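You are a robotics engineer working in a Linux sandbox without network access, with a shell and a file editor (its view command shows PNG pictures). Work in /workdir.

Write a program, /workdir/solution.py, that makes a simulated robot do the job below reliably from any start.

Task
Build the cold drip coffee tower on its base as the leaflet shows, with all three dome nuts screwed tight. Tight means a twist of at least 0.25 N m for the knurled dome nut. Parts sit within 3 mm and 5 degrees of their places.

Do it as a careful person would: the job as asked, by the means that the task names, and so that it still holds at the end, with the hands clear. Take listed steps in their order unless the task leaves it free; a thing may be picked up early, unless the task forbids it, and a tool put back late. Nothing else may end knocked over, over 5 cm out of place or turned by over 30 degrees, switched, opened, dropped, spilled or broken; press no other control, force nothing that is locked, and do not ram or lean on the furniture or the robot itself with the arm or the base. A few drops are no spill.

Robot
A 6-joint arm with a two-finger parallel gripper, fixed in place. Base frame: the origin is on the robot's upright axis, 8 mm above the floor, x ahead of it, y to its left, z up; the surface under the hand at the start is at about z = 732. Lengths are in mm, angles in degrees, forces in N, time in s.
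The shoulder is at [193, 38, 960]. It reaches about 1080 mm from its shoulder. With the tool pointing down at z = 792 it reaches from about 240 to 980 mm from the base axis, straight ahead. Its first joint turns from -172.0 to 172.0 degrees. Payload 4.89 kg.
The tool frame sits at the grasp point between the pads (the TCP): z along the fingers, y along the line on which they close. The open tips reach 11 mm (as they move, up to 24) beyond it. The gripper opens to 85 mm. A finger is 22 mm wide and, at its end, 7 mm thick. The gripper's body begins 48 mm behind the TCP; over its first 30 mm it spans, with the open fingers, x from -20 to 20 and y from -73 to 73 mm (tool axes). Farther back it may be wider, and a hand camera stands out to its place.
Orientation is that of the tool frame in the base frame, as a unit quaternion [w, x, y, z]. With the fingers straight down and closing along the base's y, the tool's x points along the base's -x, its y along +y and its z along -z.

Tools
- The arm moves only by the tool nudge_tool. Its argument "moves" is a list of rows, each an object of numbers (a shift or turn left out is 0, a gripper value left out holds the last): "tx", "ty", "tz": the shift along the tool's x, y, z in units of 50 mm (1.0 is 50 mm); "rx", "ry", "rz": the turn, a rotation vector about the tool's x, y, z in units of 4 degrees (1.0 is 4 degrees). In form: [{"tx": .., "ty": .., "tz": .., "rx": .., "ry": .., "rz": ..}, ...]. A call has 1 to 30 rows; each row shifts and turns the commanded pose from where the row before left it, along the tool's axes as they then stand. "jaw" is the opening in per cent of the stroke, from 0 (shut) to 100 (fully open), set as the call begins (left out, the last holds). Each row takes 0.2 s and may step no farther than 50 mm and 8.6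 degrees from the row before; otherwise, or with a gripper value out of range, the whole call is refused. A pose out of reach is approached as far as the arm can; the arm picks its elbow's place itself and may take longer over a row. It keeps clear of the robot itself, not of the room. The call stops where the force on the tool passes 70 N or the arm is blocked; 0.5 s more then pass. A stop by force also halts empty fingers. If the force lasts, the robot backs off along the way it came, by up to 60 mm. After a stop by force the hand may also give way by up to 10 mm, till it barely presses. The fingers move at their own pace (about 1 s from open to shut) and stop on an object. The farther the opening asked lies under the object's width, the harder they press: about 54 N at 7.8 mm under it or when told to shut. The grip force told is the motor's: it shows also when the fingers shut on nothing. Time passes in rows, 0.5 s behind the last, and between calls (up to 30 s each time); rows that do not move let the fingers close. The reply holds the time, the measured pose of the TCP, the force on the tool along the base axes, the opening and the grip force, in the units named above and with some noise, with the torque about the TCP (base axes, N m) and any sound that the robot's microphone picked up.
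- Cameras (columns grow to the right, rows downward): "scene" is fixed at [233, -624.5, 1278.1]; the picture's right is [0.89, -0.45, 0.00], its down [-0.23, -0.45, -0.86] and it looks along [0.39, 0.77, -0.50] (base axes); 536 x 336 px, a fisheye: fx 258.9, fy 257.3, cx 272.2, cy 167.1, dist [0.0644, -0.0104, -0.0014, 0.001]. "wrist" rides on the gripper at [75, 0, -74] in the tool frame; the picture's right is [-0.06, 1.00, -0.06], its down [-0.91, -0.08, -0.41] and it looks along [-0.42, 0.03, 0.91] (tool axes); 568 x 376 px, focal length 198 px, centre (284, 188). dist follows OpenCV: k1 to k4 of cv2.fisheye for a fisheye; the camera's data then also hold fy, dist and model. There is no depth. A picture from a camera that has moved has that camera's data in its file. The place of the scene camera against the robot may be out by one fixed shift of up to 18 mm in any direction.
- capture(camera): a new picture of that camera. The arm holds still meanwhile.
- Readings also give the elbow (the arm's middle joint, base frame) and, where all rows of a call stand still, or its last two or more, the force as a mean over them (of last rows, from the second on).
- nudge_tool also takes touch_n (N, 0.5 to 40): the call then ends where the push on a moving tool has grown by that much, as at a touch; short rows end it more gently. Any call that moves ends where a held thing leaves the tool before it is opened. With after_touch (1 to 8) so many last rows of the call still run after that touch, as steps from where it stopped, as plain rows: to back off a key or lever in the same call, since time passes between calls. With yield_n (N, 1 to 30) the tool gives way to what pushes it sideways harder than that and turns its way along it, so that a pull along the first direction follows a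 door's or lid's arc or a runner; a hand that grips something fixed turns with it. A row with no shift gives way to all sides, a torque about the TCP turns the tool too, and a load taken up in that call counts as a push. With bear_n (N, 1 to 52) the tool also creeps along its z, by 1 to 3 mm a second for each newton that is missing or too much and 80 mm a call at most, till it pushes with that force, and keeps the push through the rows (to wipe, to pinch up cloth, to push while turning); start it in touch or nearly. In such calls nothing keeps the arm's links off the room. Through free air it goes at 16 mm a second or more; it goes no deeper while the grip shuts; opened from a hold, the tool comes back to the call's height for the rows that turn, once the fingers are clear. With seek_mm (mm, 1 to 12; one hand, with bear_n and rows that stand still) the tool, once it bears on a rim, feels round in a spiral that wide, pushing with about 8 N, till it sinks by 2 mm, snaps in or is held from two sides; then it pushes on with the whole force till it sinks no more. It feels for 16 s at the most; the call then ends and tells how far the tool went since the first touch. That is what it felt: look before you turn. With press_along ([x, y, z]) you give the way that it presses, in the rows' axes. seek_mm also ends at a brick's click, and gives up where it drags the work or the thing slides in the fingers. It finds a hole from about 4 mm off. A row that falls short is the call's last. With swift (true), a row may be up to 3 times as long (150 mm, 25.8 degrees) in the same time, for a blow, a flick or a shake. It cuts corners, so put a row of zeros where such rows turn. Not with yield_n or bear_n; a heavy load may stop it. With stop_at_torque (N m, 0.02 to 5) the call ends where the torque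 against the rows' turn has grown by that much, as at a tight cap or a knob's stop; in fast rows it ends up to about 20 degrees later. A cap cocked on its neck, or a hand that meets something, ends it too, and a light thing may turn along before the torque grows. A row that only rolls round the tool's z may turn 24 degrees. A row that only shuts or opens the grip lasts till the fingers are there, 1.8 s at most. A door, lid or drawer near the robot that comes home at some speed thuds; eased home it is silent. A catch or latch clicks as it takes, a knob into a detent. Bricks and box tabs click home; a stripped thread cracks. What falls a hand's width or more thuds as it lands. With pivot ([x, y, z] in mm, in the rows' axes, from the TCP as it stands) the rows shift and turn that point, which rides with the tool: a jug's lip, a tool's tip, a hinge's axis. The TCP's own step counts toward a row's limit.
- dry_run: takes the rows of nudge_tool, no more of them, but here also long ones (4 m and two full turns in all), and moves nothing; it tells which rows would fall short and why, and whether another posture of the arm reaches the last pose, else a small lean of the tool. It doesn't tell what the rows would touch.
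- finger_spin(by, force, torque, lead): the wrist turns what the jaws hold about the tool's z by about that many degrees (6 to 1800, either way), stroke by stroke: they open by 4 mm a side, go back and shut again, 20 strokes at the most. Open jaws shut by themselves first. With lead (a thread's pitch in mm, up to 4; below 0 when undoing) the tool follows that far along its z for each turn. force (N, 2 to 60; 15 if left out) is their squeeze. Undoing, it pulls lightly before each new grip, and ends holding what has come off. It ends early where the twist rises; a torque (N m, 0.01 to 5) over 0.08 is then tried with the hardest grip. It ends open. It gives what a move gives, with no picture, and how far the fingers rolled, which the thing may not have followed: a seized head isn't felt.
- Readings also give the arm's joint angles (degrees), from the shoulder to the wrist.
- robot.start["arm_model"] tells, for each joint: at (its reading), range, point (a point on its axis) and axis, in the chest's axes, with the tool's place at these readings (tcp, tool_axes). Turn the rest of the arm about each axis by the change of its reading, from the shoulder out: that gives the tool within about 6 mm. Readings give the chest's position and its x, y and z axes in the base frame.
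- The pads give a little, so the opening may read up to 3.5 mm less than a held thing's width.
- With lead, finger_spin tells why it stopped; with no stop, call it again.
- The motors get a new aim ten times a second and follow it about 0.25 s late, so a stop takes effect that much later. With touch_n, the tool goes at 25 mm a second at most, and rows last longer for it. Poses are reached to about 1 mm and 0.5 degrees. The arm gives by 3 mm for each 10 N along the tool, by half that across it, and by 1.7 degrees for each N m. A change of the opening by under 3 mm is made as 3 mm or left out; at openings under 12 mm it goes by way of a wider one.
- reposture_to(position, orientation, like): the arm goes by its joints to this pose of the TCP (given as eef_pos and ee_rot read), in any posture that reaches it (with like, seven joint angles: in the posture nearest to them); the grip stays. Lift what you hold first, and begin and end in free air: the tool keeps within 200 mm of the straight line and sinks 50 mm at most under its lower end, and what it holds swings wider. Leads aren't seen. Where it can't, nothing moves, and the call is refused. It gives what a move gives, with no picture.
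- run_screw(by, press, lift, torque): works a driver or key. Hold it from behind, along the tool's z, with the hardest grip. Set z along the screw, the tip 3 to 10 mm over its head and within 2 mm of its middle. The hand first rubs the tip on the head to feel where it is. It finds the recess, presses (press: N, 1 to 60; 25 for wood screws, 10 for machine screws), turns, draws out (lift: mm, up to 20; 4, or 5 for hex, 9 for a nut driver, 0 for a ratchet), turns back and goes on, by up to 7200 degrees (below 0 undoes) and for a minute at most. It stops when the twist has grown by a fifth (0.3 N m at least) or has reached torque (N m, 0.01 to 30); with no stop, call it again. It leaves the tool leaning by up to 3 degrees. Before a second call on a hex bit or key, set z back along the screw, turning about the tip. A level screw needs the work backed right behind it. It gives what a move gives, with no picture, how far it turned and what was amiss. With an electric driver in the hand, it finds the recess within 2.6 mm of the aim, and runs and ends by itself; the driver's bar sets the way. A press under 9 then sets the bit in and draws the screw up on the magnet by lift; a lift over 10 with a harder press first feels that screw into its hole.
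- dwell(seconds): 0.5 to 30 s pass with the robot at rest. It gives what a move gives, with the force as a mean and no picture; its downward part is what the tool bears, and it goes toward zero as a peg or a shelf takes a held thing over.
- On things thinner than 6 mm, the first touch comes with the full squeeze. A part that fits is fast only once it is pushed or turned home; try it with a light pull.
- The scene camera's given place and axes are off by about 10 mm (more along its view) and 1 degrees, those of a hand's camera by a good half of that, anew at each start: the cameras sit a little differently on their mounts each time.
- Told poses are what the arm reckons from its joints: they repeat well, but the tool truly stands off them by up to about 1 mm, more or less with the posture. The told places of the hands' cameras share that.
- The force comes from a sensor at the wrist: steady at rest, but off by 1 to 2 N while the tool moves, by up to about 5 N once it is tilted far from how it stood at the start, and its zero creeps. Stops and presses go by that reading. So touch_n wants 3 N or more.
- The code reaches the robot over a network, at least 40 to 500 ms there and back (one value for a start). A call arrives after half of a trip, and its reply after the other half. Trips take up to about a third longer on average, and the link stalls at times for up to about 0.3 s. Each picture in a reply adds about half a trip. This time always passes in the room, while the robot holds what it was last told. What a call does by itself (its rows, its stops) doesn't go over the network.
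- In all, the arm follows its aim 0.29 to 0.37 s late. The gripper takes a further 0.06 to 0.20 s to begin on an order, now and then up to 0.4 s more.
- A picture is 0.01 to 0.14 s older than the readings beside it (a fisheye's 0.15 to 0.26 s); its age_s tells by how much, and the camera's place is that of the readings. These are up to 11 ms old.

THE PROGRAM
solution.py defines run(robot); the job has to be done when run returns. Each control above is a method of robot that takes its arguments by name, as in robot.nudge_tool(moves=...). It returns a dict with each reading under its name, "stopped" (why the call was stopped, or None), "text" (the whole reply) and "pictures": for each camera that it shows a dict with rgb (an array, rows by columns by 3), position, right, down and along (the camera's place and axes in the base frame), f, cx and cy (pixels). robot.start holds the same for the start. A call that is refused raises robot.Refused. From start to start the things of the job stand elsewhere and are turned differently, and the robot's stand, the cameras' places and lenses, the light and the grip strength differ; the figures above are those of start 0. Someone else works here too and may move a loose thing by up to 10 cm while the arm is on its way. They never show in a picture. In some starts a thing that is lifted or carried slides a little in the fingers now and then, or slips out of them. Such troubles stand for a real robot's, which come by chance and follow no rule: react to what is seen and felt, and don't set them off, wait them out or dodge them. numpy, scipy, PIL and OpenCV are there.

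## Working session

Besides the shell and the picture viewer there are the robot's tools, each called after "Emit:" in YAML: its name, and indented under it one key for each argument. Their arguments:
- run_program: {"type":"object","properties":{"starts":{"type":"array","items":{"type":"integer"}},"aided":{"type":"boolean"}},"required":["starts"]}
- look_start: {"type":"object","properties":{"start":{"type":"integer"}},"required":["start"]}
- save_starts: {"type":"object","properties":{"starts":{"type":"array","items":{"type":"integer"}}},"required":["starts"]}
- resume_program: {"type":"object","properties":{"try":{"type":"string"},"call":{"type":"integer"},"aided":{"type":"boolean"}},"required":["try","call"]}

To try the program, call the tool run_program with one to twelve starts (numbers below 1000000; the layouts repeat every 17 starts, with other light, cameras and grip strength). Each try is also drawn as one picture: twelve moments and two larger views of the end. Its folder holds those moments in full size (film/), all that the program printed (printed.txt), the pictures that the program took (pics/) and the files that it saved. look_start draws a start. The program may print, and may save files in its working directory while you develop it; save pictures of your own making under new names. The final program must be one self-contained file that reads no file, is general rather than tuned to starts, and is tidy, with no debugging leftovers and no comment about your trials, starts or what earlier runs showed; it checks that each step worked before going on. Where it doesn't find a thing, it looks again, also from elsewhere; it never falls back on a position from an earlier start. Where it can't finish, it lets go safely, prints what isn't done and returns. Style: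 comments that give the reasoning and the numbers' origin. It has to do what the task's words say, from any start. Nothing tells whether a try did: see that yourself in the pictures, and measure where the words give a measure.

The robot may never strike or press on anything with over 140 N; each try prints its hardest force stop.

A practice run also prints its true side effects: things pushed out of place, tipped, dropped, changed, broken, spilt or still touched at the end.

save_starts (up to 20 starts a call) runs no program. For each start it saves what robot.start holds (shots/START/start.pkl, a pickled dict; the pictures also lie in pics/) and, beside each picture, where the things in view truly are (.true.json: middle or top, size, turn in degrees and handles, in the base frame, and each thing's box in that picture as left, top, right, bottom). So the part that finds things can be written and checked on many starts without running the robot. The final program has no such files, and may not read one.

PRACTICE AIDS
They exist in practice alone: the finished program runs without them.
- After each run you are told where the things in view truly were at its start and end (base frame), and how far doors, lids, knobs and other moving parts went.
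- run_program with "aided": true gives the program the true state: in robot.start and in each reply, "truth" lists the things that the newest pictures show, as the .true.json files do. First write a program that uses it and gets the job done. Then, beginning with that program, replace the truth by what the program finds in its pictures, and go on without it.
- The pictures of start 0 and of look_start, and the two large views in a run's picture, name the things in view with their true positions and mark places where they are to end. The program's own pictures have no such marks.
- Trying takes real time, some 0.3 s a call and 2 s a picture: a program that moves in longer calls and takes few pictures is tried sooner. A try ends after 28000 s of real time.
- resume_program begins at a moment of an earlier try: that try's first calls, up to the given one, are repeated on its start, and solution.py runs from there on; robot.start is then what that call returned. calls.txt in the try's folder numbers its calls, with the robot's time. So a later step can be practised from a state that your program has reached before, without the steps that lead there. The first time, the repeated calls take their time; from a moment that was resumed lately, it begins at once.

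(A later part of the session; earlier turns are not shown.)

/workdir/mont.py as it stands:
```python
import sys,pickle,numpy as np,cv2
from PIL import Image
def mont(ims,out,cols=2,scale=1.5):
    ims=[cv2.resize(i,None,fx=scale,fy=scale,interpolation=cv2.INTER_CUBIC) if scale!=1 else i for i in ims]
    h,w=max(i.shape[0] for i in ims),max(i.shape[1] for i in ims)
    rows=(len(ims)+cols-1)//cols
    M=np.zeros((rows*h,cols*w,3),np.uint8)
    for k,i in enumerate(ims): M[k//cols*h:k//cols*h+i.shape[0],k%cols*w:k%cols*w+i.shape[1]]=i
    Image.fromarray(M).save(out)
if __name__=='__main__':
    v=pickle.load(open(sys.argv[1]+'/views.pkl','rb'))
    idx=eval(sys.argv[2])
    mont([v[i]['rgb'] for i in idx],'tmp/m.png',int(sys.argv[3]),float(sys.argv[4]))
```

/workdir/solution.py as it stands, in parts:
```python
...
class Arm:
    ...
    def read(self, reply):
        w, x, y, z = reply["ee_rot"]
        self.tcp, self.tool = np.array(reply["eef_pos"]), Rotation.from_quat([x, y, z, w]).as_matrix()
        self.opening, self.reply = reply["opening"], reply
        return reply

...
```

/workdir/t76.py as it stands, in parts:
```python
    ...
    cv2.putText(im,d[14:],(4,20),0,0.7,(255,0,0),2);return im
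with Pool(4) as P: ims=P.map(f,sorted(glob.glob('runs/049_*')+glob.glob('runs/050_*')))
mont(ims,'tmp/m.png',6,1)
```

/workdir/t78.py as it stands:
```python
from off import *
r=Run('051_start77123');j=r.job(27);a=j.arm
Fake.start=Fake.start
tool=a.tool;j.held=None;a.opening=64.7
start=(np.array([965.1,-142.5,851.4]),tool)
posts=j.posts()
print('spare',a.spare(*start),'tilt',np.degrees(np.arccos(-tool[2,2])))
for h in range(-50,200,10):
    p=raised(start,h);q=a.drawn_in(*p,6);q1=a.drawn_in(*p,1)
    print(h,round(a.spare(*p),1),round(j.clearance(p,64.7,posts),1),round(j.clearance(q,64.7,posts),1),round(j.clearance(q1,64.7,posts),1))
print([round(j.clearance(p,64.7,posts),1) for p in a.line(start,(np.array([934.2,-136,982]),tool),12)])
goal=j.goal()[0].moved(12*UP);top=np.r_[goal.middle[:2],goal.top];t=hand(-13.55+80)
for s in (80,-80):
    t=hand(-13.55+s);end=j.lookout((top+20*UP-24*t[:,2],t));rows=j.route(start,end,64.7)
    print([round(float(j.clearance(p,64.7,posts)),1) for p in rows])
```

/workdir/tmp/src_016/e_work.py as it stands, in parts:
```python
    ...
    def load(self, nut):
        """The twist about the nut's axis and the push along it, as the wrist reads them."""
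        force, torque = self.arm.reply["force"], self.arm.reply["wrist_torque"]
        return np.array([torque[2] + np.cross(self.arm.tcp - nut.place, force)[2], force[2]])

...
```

```bash
cd /workdir && ls runs/052_start255 runs/052_start255/film | head -50; ls runs/052_start255/pics | wc -l; tail -30 runs/052_start255/calls.txt | cut -c1-200
```

```text
runs/052_start255:
calls.txt
film
film.png
pics
printed.txt
solution.py

runs/052_start255/film:
00_0s.png
01_27s.png
02_65s.png
03_122s.png
04_184s.png
05_232s.png
06_325s.png
07_407s.png
08_567s.png
09_708s.png
10_923s.png
11_986s.png
392
436 918.9 s capture
437 922.5 s nudge_tool
438 922.6 s capture
439 925.4 s nudge_tool
440 925.5 s capture
441 929.5 s nudge_tool
442 929.6 s capture
443 933.0 s nudge_tool
444 933.1 s capture
445 938.1 s nudge_tool
446 938.1 s capture
447 941.6 s nudge_tool
448 941.8 s capture
449 946.8 s nudge_tool
450 946.9 s capture
451 949.9 s nudge_tool
452 950.0 s capture
453 952.8 s nudge_tool
454 952.8 s capture
455 955.9 s nudge_tool
456 955.9 s capture
457 958.9 s nudge_tool
458 959.0 s capture
459 962.4 s nudge_tool
460 962.5 s capture
461 965.7 s nudge_tool
462 965.8 s capture
463 968.8 s nudge_tool
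464 968.9 s capture
465 985.9 s nudge_tool
```

View /workdir/runs/052_start255/film.png

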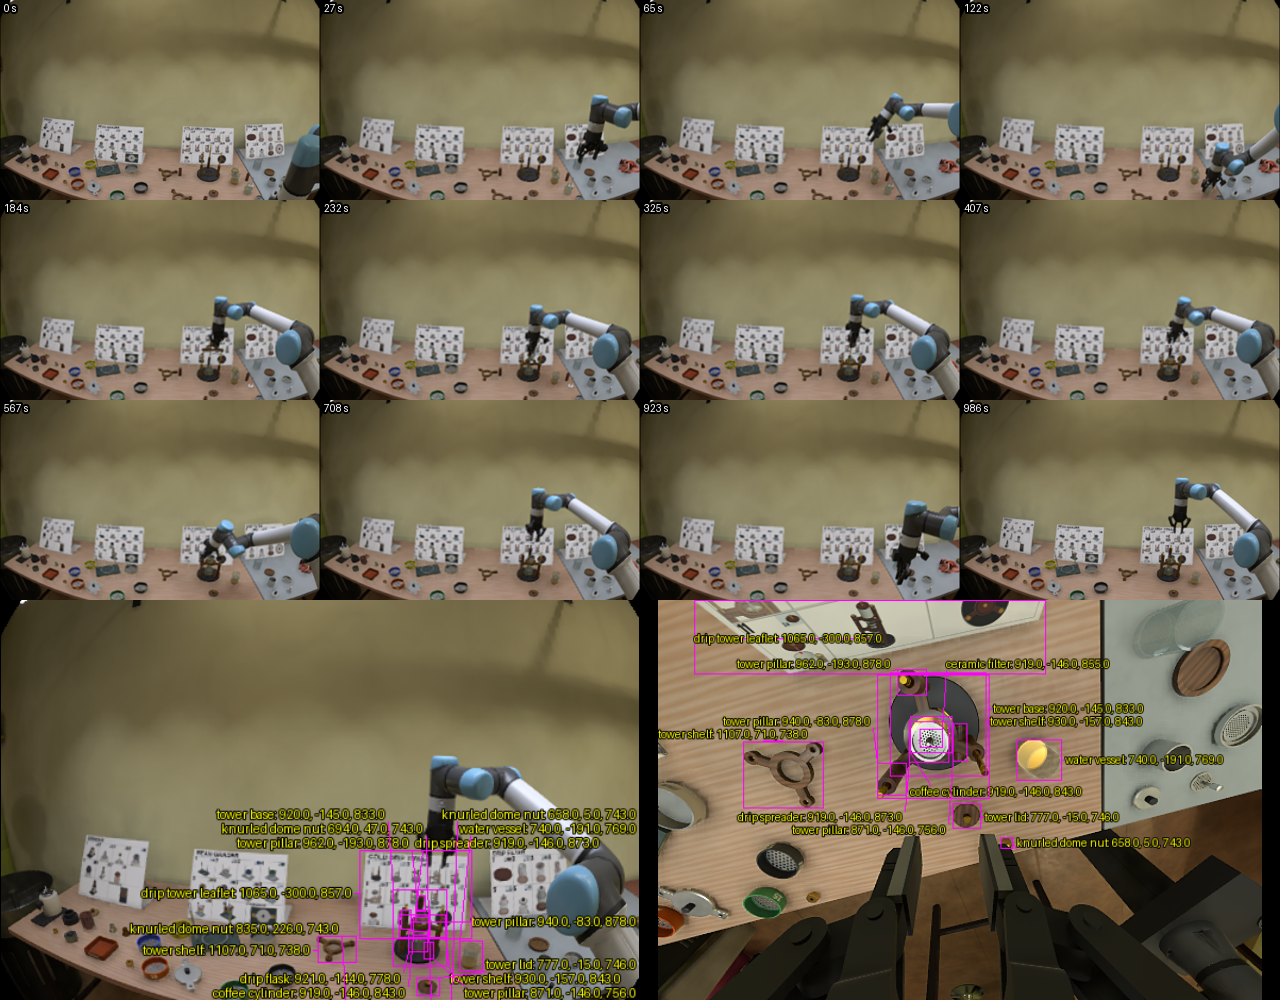

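```bash
cd /workdir && wc -l src/*.py && cat src/a_shapes.py
```

```text
   233 src/a_shapes.py
   390 src/b_vision.py
   205 src/c_arm.py
   600 src/d_job.py
   526 src/e_work.py
    99 src/z_dev.py
  2053 total
"""Builds the cold drip coffee tower in the order of its leaflet.

Everything is found with the wrist camera, whose mount is first calibrated from
the pictures themselves. The kit's parts are turned shapes of known proportions,
so their rims and outlines are fitted to the edges in the pictures: on the bench,
in the fingers and on the tower. Lengths are in mm, angles in degrees.
"""
import functools
import itertools

import cv2
import numpy as np
from scipy.optimize import least_squares
from scipy.spatial.transform import Rotation

UP = np.array([0.0, 0.0, 1.0])


def unit(v):
    return v / (np.linalg.norm(v, axis=-1, keepdims=True) + 1e-12)


def turn(vector):
    """Rotation matrix of a rotation vector."""
    return Rotation.from_rotvec(vector, degrees=True).as_matrix()


def turn_vector(matrix):
    return Rotation.from_matrix(matrix).as_rotvec(degrees=True)


def level(bearing):
    """Level unit vector(s) at a bearing from the x axis."""
    a = np.radians(bearing)
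    return np.stack([np.cos(a), np.sin(a), 0 * a], -1)


def bearing_of(v):
    return np.degrees(np.arctan2(v[1], v[0]))


def wrap(angle, period=360):
    return (angle + period / 2) % period - period / 2


def apart(a, b):
    """Distance as seen from above."""
    return float(np.hypot(a[0] - b[0], a[1] - b[1]))


# --------------------------------------------------------------------------
# The kit. Sizes are triangulated from close pictures and hold for a base plate
# 160 mm across; the whole kit is scaled by what the plate measures.
# --------------------------------------------------------------------------

ROD_CIRCLE = 66.0
ROD_TOP = 203.5
SPOKES = level(np.array([0.0, 120.0, 240.0]))


def hidden(points, eye, tubes):
    """Which points lie behind upright tubes (x, y, inner r, outer r, z0, z1)."""
    way = unit(eye - points)
    start = (points + 0.7 * way)[:, None]
    x, y, inner, outer, z0, z1 = tubes.T
    rise = np.where(np.abs(way[:, 2:]) < 1e-6, 1e-6, way[:, 2:])
    ta, tb = (z0 + 0.2 - start[..., 2]) / rise, (z1 - 0.2 - start[..., 2]) / rise
    t0, t1 = np.maximum(np.minimum(ta, tb), 0), np.maximum(ta, tb)
    t1 = np.minimum(t1, np.linalg.norm(eye - points, axis=1)[:, None])
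    dx, dy = start[..., 0] - x, start[..., 1] - y
    wx, wy = way[:, :1], way[:, 1:2]
    nearest = np.clip(-(dx * wx + dy * wy) / (wx ** 2 + wy ** 2 + 1e-12), t0, t1)
    r0, r1, least = (np.hypot(dx + t * wx, dy + t * wy) for t in (t0, t1, nearest))
    return ((t1 > t0) & (least < outer - 0.2) & (np.maximum(r0, r1) > inner + 0.2)).any(1)


class Shape:
    """A part about its own upright axis, with z = 0 at its foot.

    hub describes what lies round that axis, spoke what lies round each of the
    three rod places. Each has rims (r, z); walls (r, z0, z1) and balls (r, z)
    whose outline shows; and tubes (inner r, outer r, z0, z1), opaque or of glass.
    """

    def __init__(self, name, height, radius, hub, spoke=None, arm_edges=()):
        self.name, self.height, self.radius = name, height, radius
        self.round = spoke is None
        groups = [(np.zeros(3), hub)]
        if spoke:
            groups += [(ROD_CIRCLE * s, spoke) for s in SPOKES]

        def gather(key, width):
            rows = [(*at[:2], *row) for at, group in groups for row in group.get(key, ())]
            return np.array(rows, float).reshape(-1, width + 2)

        self.rims, self.walls = gather("rims", 2), gather("walls", 3)
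        self.balls, self.tubes = gather("balls", 2), gather("tubes", 4)
        self.bulk = np.vstack([self.tubes, gather("glass", 4)] + [
            (*(out * along)[:2], 0, side, 0, z) for along in SPOKES
            for start, end, side, z in arm_edges if side > 0 for out in np.linspace(start, end, 3)])
        points, tangents = [], []
        for x, y, r, z in self.rims:
            out = level(np.linspace(0, 360, int(np.clip(2.5 * r, 16, 72)), endpoint=False))
            points.append([x, y, z] + r * out)
            tangents.append(np.cross(UP, out))
        for along, (start, end, side, z) in itertools.product(SPOKES, arm_edges):
            run = np.linspace(start, end, 7)[:, None] * along
            points.append(run + side * np.cross(UP, along) + z * UP)
            tangents.append(np.tile(along, (7, 1)))
        self.points, self.tangents = np.vstack(points), np.vstack(tangents)

    def outline(self, eye):
        """Points and tangents of the edges that such an eye sees."""
        points, tangents = [self.points], [self.tangents]
        for x, y, r, z0, z1 in self.walls:
            distance = apart(eye, (x, y))
            if distance > 1.3 * r:
                heights = np.arange(z0 + 1.5, z1, 3.0)[:, None] * UP
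                for side in np.degrees(np.arccos(r / distance)) * np.array([-1, 1]):
                    out = level(bearing_of(eye - [x, y, 0]) + side)
                    points.append([x, y, 0] + r * out + heights)
                    tangents.append(np.tile(UP, (len(heights), 1)))
        for x, y, r, z in self.balls:
            sight = unit(eye - [x, y, z])
            out = turn(np.arange(0, 360, 10.0)[:, None] * sight) @ unit(np.cross(sight, UP))
            points.append([x, y, z] + r * out)
            tangents.append(np.cross(sight, out))
        points, tangents = np.vstack(points), np.vstack(tangents)
        seen = ~hidden(points, eye, self.tubes)
        return points[seen], tangents[seen]


BASE = Shape(
    "base", ROD_TOP, 80,
    dict(rims=[(80, 0), (80, 10.5), (29, 20), (33, 20)],
         tubes=[(0, 80, 0, 12), (29, 33, 12, 20)]),
    dict(rims=[(8.9, 105), (2.7, ROD_TOP)], walls=[(9, 12, 105), (4, 105, 202)],
         tubes=[(0, 9, 12, 105), (0, 4, 105, ROD_TOP)]))
FLASK = Shape(
    "flask", 66, 28,
    dict(rims=[(28, 3), (25, 3), (28, 40), (25, 40), (18.5, 54), (15.5, 54), (18.5, 66),
               (15.5, 66)],
         walls=[(28, 0, 40), (18.5, 54, 66)], glass=[(25, 28, 0, 46), (15.5, 18.5, 46, 66)]))
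SHELF = Shape(
    "shelf", 12, 78,
    dict(rims=[(22.6, 11.2), (22.6, 1), (36, 12), (36, 0)], tubes=[(22.6, 36, 0, 12)]),
    dict(rims=[(4.9, 11), (12, 12), (12, 0)], walls=[(12, 0, 12)], tubes=[(5.7, 12, 0, 12)]),
    arm_edges=[(38, 55, -8, 12), (38, 55, 8, 12)])
CYLINDER = Shape(
    "coffee cylinder", 56, 27,
    dict(rims=[(22, 3), (27, 33), (27, 38), (21.9, 38), (22, 56), (19, 56)],
         walls=[(22, 0, 33), (22, 38, 56)], tubes=[(22, 27, 33, 38)], glass=[(19, 22, 0, 56)]))
FILTER = Shape(
    "ceramic filter", 74, 18,
    dict(rims=[(18, 0), (18, 6), (2, 74)], walls=[(18, 0, 6), (3.5, 6, 71)],
         tubes=[(0, 18, 0, 6), (0, 3.5, 6, 74)]))
SPREADER = Shape(
    "drip spreader", 18, 23.5,
    dict(rims=[(15, 0), (18.4, 0), (4.2, 6), (23.4, 6), (23.4, 18), (20.4, 18), (20.4, 9), (4.2, 9)],
         walls=[(23.4, 6, 18)],
         tubes=[(15, 18.4, 0, 6), (4.2, 23.4, 6, 9), (20.4, 23.4, 9, 18)]))
PILLAR = Shape(
    "pillar", 60, 11,
    dict(rims=[(11, 0), (11, 60), (4.8, 59), (4.8, 1)], walls=[(11, 0, 60)],
         tubes=[(5.7, 11, 0, 60), (0, 10, 2, 58)]))
NUT = Shape(
    "dome nut", 22.5, 12.3,
    dict(rims=[(4.2, 0), (12.3, 0), (12.1, 15), (10, 15)], walls=[(12.2, 0, 15)],
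         balls=[(10.4, 12.1)], tubes=[(0, 12.3, 0, 15), (0, 7.5, 15, 19), (0, 1, 19, 22.5)]))
THUMB_NUT = Shape(  # a neighbouring kit's; it has the dome nut's knurl, but a flat top with a hole
    "thumb nut", 15, 12.3,
    dict(rims=[(12.2, 5), (12.2, 15), (3.8, 15)], walls=[(12.2, 5, 15)], tubes=[(0, 12.2, 5, 15)]))
VESSEL = Shape(
    "water vessel", 75, 29,
    dict(rims=[(22, 0), (29, 12), (29, 17), (26, 17), (29, 75), (26, 75)],
         walls=[(22, 0, 12), (29, 12, 75)],
         tubes=[(0, 22, 0, 12), (0, 29, 12, 17)], glass=[(26, 29, 17, 75)]))
LID = Shape(
    "lid", 28, 30,
    dict(rims=[(25.4, 0), (30, 6), (30, 9), (28.2, 11.3), (7.7, 11.3), (9, 26), (7, 28)],
         walls=[(8.4, 15, 22)], tubes=[(0, 25.4, 0, 6), (0, 30, 6, 9), (0, 28, 9, 11.3),
                                       (0, 7.7, 11.3, 28)]))

LEAFLET_ORDER = [FLASK, SHELF, CYLINDER, FILTER, SPREADER, PILLAR, PILLAR, PILLAR, SHELF,
                 NUT, NUT, NUT, VESSEL, LID]


class Body:
    """A shape at a place (its foot), with its axes and scale."""

    def __init__(self, shape, place, axes, scale):
        self.shape, self.scale = shape, scale
        self.place, self.axes = np.array(place, float), np.array(axes, float)

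    def outward(self, points):
        return self.place + self.scale * np.asarray(points, float) @ self.axes.T

    def inward(self, points):
        return (points - self.place) @ self.axes / self.scale

    @property
    def middle(self):
        return self.outward(UP * self.shape.height / 2)

    @property
    def top(self):
        return self.posts()[:, 3].max()

    @property
    def lean(self):
        return np.degrees(np.arccos(np.clip(self.axes[2, 2], -1, 1)))

    def moved(self, shift=(0, 0, 0), by=(0, 0, 0), grow=0.0, about=None):
        about, rotation = self.place if about is None else about, turn(by)
        return Body(self.shape, about + rotation @ (self.place - about) + shift,
                    rotation @ self.axes, self.scale + grow)

    def posts(self):
        """Upright cylinders (x, y, radius, top) that cover the body."""
        rows, slant = [], np.sin(np.radians(self.lean))
        for x, y, _, r, z0, z1 in self.shape.bulk:
            for z in np.linspace(z1, z0, (self.lean > 5) + 1 + int((z1 - z0) * slant / 8)):
                at = self.outward([x, y, z])
                rows.append((at[0], at[1], r * self.scale, at[2] + r * self.scale * slant))
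        return np.array(rows)


def resting(shape, place, scale, lean=0, bearing=0):
    """A body on the bench with its middle over place, its top leaning towards a bearing."""
    axes = turn(bearing * UP) @ turn([0, lean, 0])
    lowest = (shape.bulk[:, 4:] * axes[2, 2] + shape.bulk[:, 3:4] * axes[2, 0]).min()
    foot = -axes[:, 2] * [1, 1, 0] * shape.height / 2 - lowest * UP
    return Body(shape, place + scale * foot, axes, scale)
```

```bash
cd /workdir && cat > t77.py <<'E'
import glob,cv2,numpy as np
from PIL import Image
from mont import mont
ims=[]
for d in sorted(glob.glob('runs/052_*')):
    if d.endswith('255'): continue
    F=sorted(glob.glob(d+'/pics/*_wrist.png'),key=lambda f:(len(f),f))
    P=open(d+'/printed.txt').read()
    print(d,repr(P))
    k=-19-21*('vessel' in P or 'the lid' in P)
    im=np.array(Image.open(F[k]).convert('RGB'))[0:376,60:508].copy()
    cv2.putText(im,d[14:],(4,24),0,0.9,(255,0,0),2);ims.append(im)
mont(ims,'tmp/m1.png',4,1.0)
E
python3 t77.py
sed -e "s#glob.glob('runs/049_\*')+glob.glob('runs/050_\*')#[d for d in glob.glob('runs/052_*') if not d.endswith('256')]#" -e "s#tmp/m.png',6#tmp/m2.png',5#" t76.py > t78.py && timeout 500 python3 t78.py; cmp solution.py tmp/final_052.py && echo same
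```

```text
runs/052_start249 'Setback: the drip spreader is not where it was seen\nThe tower is built.\n'
runs/052_start250 'The tower is built.\n'
runs/052_start251 'Setback: the drip spreader is not where it was seen\nThe tower is built.\n'
runs/052_start252 'Setback: stopped on the way: stopped in row 15: the held thing left the tool; the commanded pose is now the measured one\nThe tower is built.\n'
runs/052_start253 'The tower is built.\n'
runs/052_start254 'Setback: the shelf is not where it was seen\nSetback: the dome nut does not go in\nThe tower is built.\n'
runs/052_start256 'The tower is built.\n'
runs/052_start257 'Setback: the coffee cylinder is not where it was seen\nThe tower is built.\n'
runs/052_start258 'The tower is built.\n'
runs/052_start77123 'The tower is built.\n'
same
```

View /workdir/runs/052_start256/film.png

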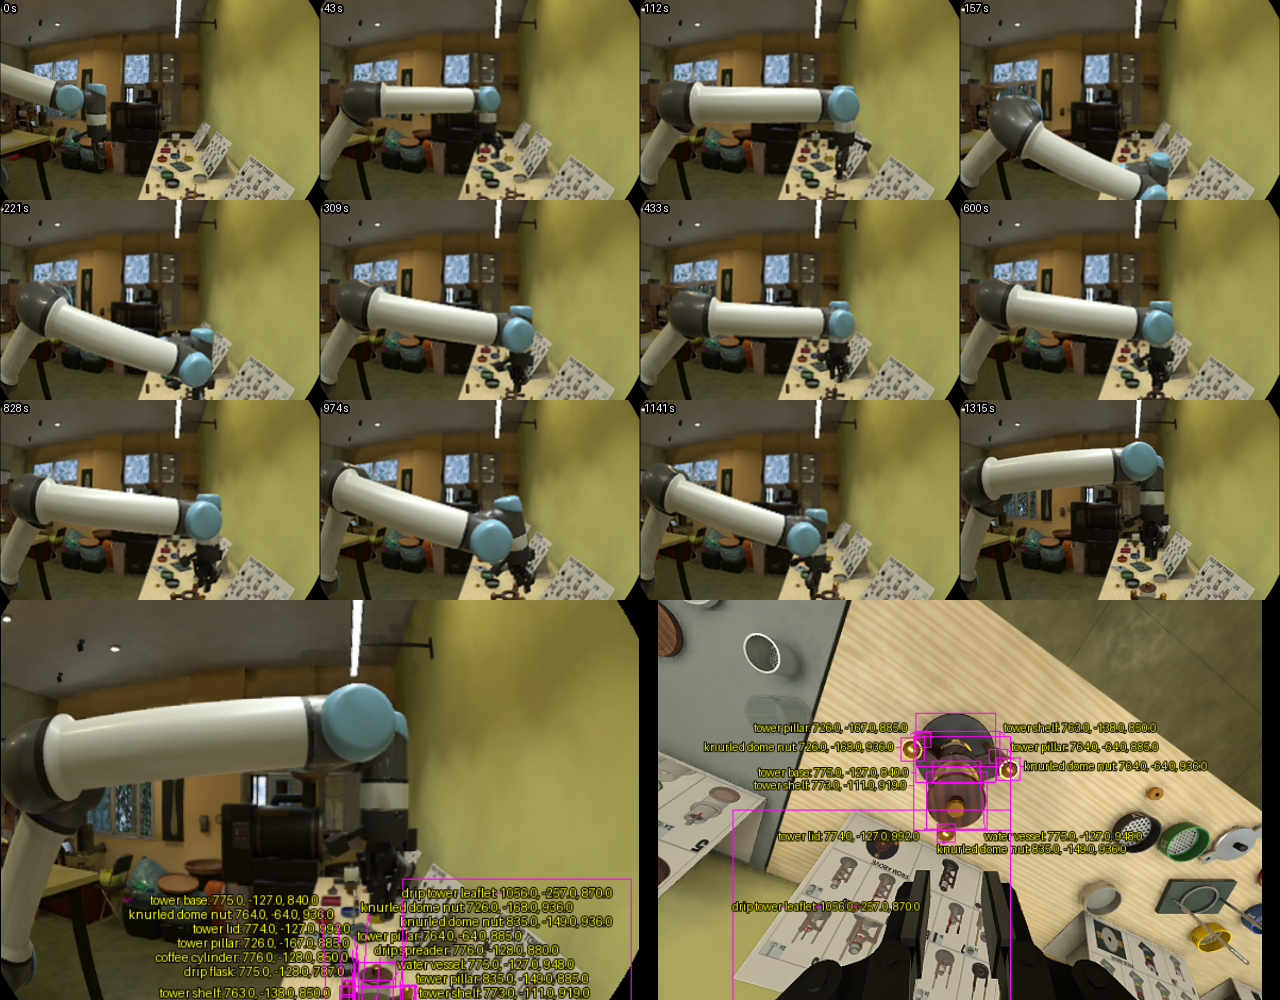

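View /workdir/tmp/m1.png

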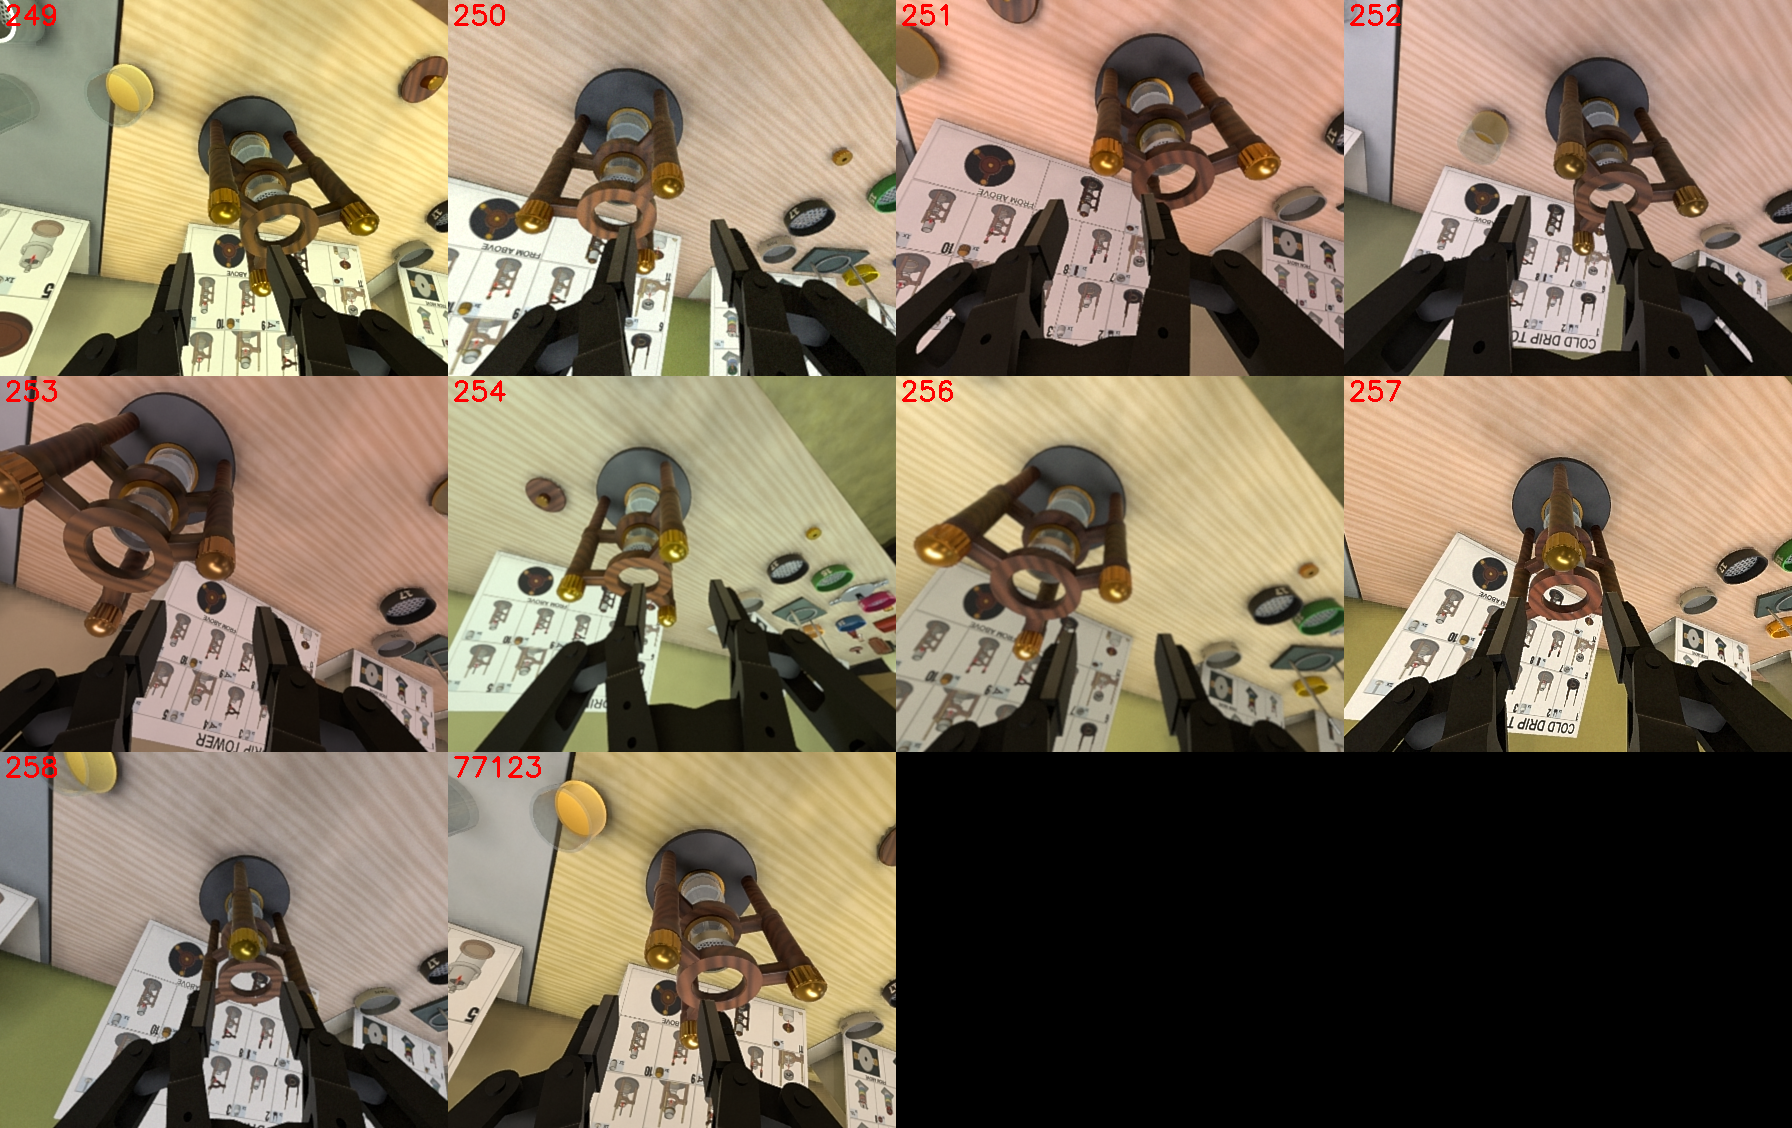

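View /workdir/tmp/m2.png

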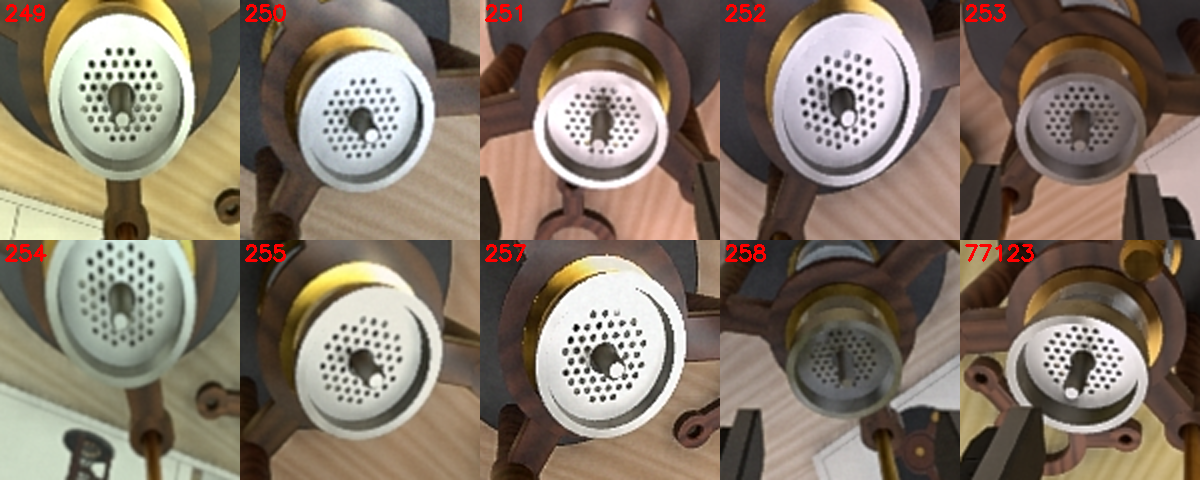

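```bash
cd /workdir && cat > t79.py <<'E'
import glob,cv2,json,numpy as np
from PIL import Image
from mont import mont
d='runs/052_start256'
F=sorted(glob.glob(d+'/pics/*_wrist.png'),key=lambda f:(len(f),f))
ims=[]
for i,fn in enumerate(F[:75]):
    p=json.load(open(fn[:-3]+'json'));e=np.array(p['position']);R=np.array([p['right'],p['down'],p['along']])
    q=R@(np.array([775,-127,750.])-e)
    if q[2]<50: continue
    u=q[:2]/q[2]*p['f']+[p['cx'],p['cy']]
    if not(40<u[0]<528 and 30<u[1]<260): continue
    im=np.array(Image.open(fn).convert('RGB')).copy()
    cv2.drawMarker(im,tuple(int(x) for x in u),(255,0,255),0,16,2)
    cv2.putText(im,'%d z%d'%(i,e[2]),(4,24),0,0.9,(255,0,0),2);ims.append(im)
print(len(ims))
mont(ims[:36],'tmp/m3.png',6,0.5)
E
python3 t79.py
```

```text
44
```

View /workdir/tmp/m3.png

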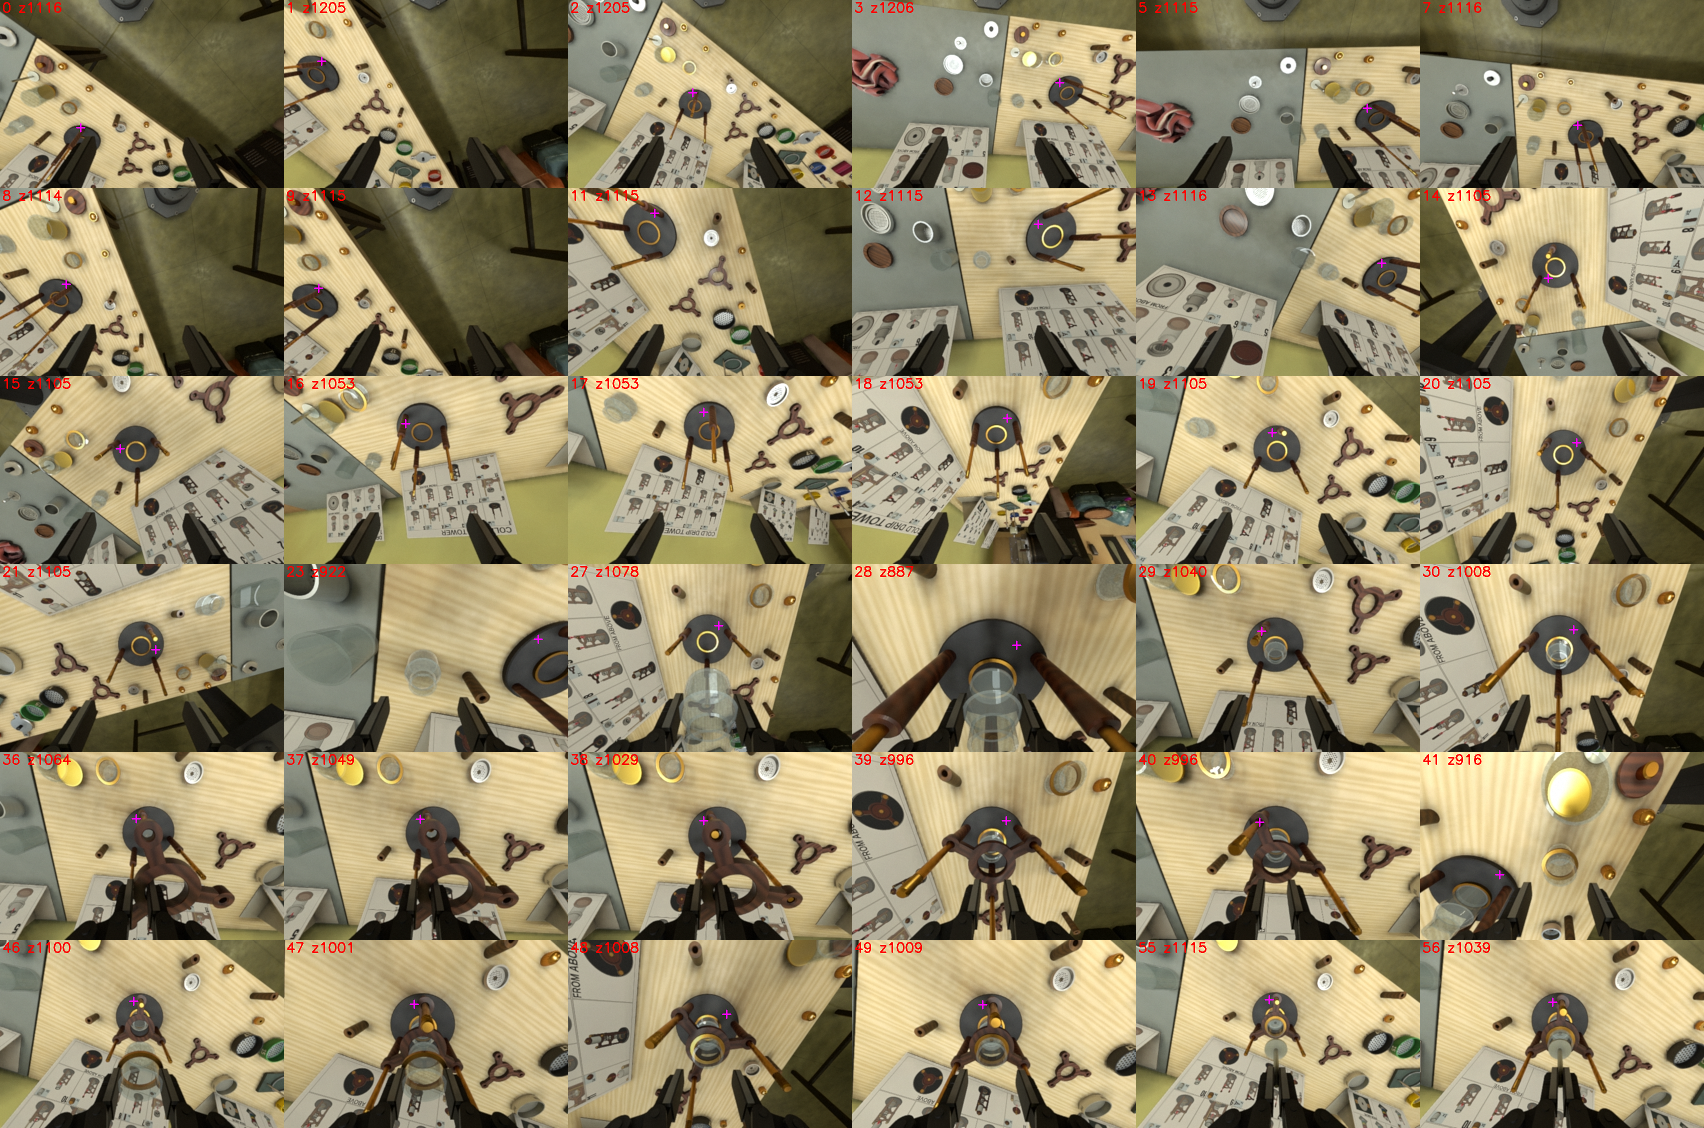

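```bash
cd /workdir && cmp solution.py tmp/final_052.py && cmp solution.py runs/052_start258/solution.py && echo same && python3 chk.py solution.py; grep -n -i -E "open\(|pickle|truth|imwrite|\.save|debug|TODO|start [0-9]|trial" solution.py; grep -n "print(" solution.py
```

```text
same
undefined self in top
unused globals {'run'}
unused members set()
1110:        chart, trials = Chart(views, centre, 115, 1.5), []
1114:            trials.append((score.max(), k, *chart.peaks(score, 1, 10)[0], z))
1115:        _, scale, *place = max(trials)
1253:            trials = sorted((slide(body, views, span, 1.2, others) for body in bodies), key=lambda t: -t[1])
1254:            for body, _ in trials[:6]:
1446:                     for a in turns), key=lambda trial: trial[1])[0]
1493:        trials = {}
1497:            trials[angles] = (scores.max() - np.linalg.norm(angles) / 300, turned.moved(drops[scores.argmax()]))
1498:        best = [trial[1] for trial in sorted(trials.values(), key=lambda trial: -trial[0])]
1501:        starts = [(body, 0.06), (trials[0, 0, 0][1], 0.08)]
1530:                     for a in range(-12, 13)), key=lambda trial: trial[1])[0]
1947:            print("Setback:", setback)
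1954:    print("Not done: " + "; ".join(undone) if undone else "The tower is built.")
```

```bash
cd /workdir && sed -e 's/enumerate(F\[:75\])/list(enumerate(F))[57:]/' -e 's/ims\[:36\]/ims[::max(1,len(ims)\/\/42+1)]/' t79.py > t80.py && python3 t80.py && grep -n "def " src/d_job.py src/e_work.py | cut -c1-140; grep -n -v -E "capture|nudge_tool" runs/052_start256/calls.txt | head -20
```

```text
52
src/d_job.py:26:def tones(body, views, r, z):
src/d_job.py:37:def plainly_seen(body, score, on_tower=False):
src/d_job.py:42:def thumb_nut_lead(body, views, others=()):
src/d_job.py:51:def best_views(views, place, count):
src/d_job.py:91:    def __init__(self, body, band, heading, tilt, spot=(0, 0, 0), skew=0):
src/d_job.py:103:    def pose(self):
src/d_job.py:107:def carried(body, start, end):
src/d_job.py:114:def carried_pose(pose, old, new):
src/d_job.py:120:def pitching_pose(body, pose, goal):
src/d_job.py:128:def setting_pose(body, pose, goal, heading):
src/d_job.py:139:def raised(pose, height):
src/d_job.py:143:def lowest_point(pose, opening):
src/d_job.py:154:    def __init__(self, robot):
src/d_job.py:171:    def posts(self, but=None):
src/d_job.py:177:    def clearance(self, pose, opening, posts):
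src/d_job.py:183:    def in_hand(self, pose=None):
src/d_job.py:186:    def route(self, start, end, opening):
src/d_job.py:190:        def room(pose):
src/d_job.py:228:    def travel(self, pose):
src/d_job.py:235:    def lookout(self, pose):
src/d_job.py:244:    def view_from(self, tcp, tool):
src/d_job.py:248:    def over_bench(self, bearing, distance, height, twist=0):
src/d_job.py:253:    def spot_base(self, views):
src/d_job.py:266:    def bench_views(self, centre, spread=1.0):
src/d_job.py:273:    def base_views(self, centre):
src/d_job.py:281:    def measure_base(self, views, centre):
src/d_job.py:292:    def find_base(self):
src/d_job.py:314:    def survey(self, spread):
src/d_job.py:323:    def oddness(self, body, views):
src/d_job.py:335:    def merit(self, body, views):
src/d_job.py:344:    def standing(self, shape, chart):
src/d_job.py:368:    def distrust(self, body):
src/d_job.py:371:    def find_parts(self, views, wanted):
src/d_job.py:386:    def forget_gone(self, parts, views):
src/d_job.py:397:    def seek_lost(self, shape, chart, guesses):
src/d_job.py:412:    def identify(self, shape, spot):
src/d_job.py:437:    def near(self, place):
src/d_job.py:440:    def has_room(self, body):
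src/d_job.py:444:    def find_strangers(self, views):
src/d_job.py:454:    def built_on(self, base):
src/d_job.py:458:    def note_base(self, base):
src/d_job.py:461:    def recheck_base(self, views, span=0, pivot=None):
src/d_job.py:466:        def showing(base):
src/d_job.py:495:    def rods_without(self, shape):
src/d_job.py:499:    def goal(self):
src/d_job.py:512:    def grips(self, body, way, tilt):
src/d_job.py:530:    def grip_cost(self, pose, opening, lift, posts):
src/d_job.py:545:    def takes(self, body, way, tilt, posts):
src/d_job.py:557:    def plan(self, body, goals, lift):
src/d_job.py:581:    def handy(self, body, base, loose):
src/d_job.py:588:    def free_places(self, body, lean, clear_of=()):
src/e_work.py:4:    def close_views(self, body, heading, tilt):
src/e_work.py:11:    def locate(self, body, views, span):
src/e_work.py:30:    def follow_base(self, views, pivot=None):
src/e_work.py:36:    def on_tower(self, heading=None, tilt=15, pivot=None):
src/e_work.py:50:    def height_left(self, part):
src/e_work.py:53:    def check_hold(self):
src/e_work.py:85:    def holding(self):
src/e_work.py:88:    def reach_for(self, body, pose):
src/e_work.py:96:    def as_gripped(self, body, grip):
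src/e_work.py:107:    def take(self, planned, grip):
src/e_work.py:138:    def line_up(self, heading):
src/e_work.py:145:    def lower(self, seat, lift, force=5):
src/e_work.py:153:    def insert(self, heading, aside, force):
src/e_work.py:178:    def put(self, grip, heading):
src/e_work.py:198:    def let_go(self, body, slack=9):
src/e_work.py:205:    def set_down(self, goals):
src/e_work.py:217:    def set_aside(self, body, clear_of=()):
src/e_work.py:237:    def rake_in(self, shelf):
src/e_work.py:259:    def spare_for_nuts(self, base):
src/e_work.py:264:    def towing_ways(self, rod, grip, posts):
src/e_work.py:290:    def plan_tow(self, aside):
src/e_work.py:310:    def tow(self, grip, path):
src/e_work.py:325:    def draw_near(self):
src/e_work.py:339:    def make_way(self, body):
src/e_work.py:355:    def grip_nut(self, wanted):
src/e_work.py:366:    def release_nut(self, tcp, side):
src/e_work.py:376:    def screw_down(self, nut):
src/e_work.py:405:    def tighten(self, tcp):
src/e_work.py:431:    def fasten(self, nut):
src/e_work.py:449:    def fit_part(self):
src/e_work.py:473:    def add_part(self, part=None):
src/e_work.py:489:    def take_stock(self, spread):
src/e_work.py:497:    def back_off(self):
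src/e_work.py:508:def run(robot):
```

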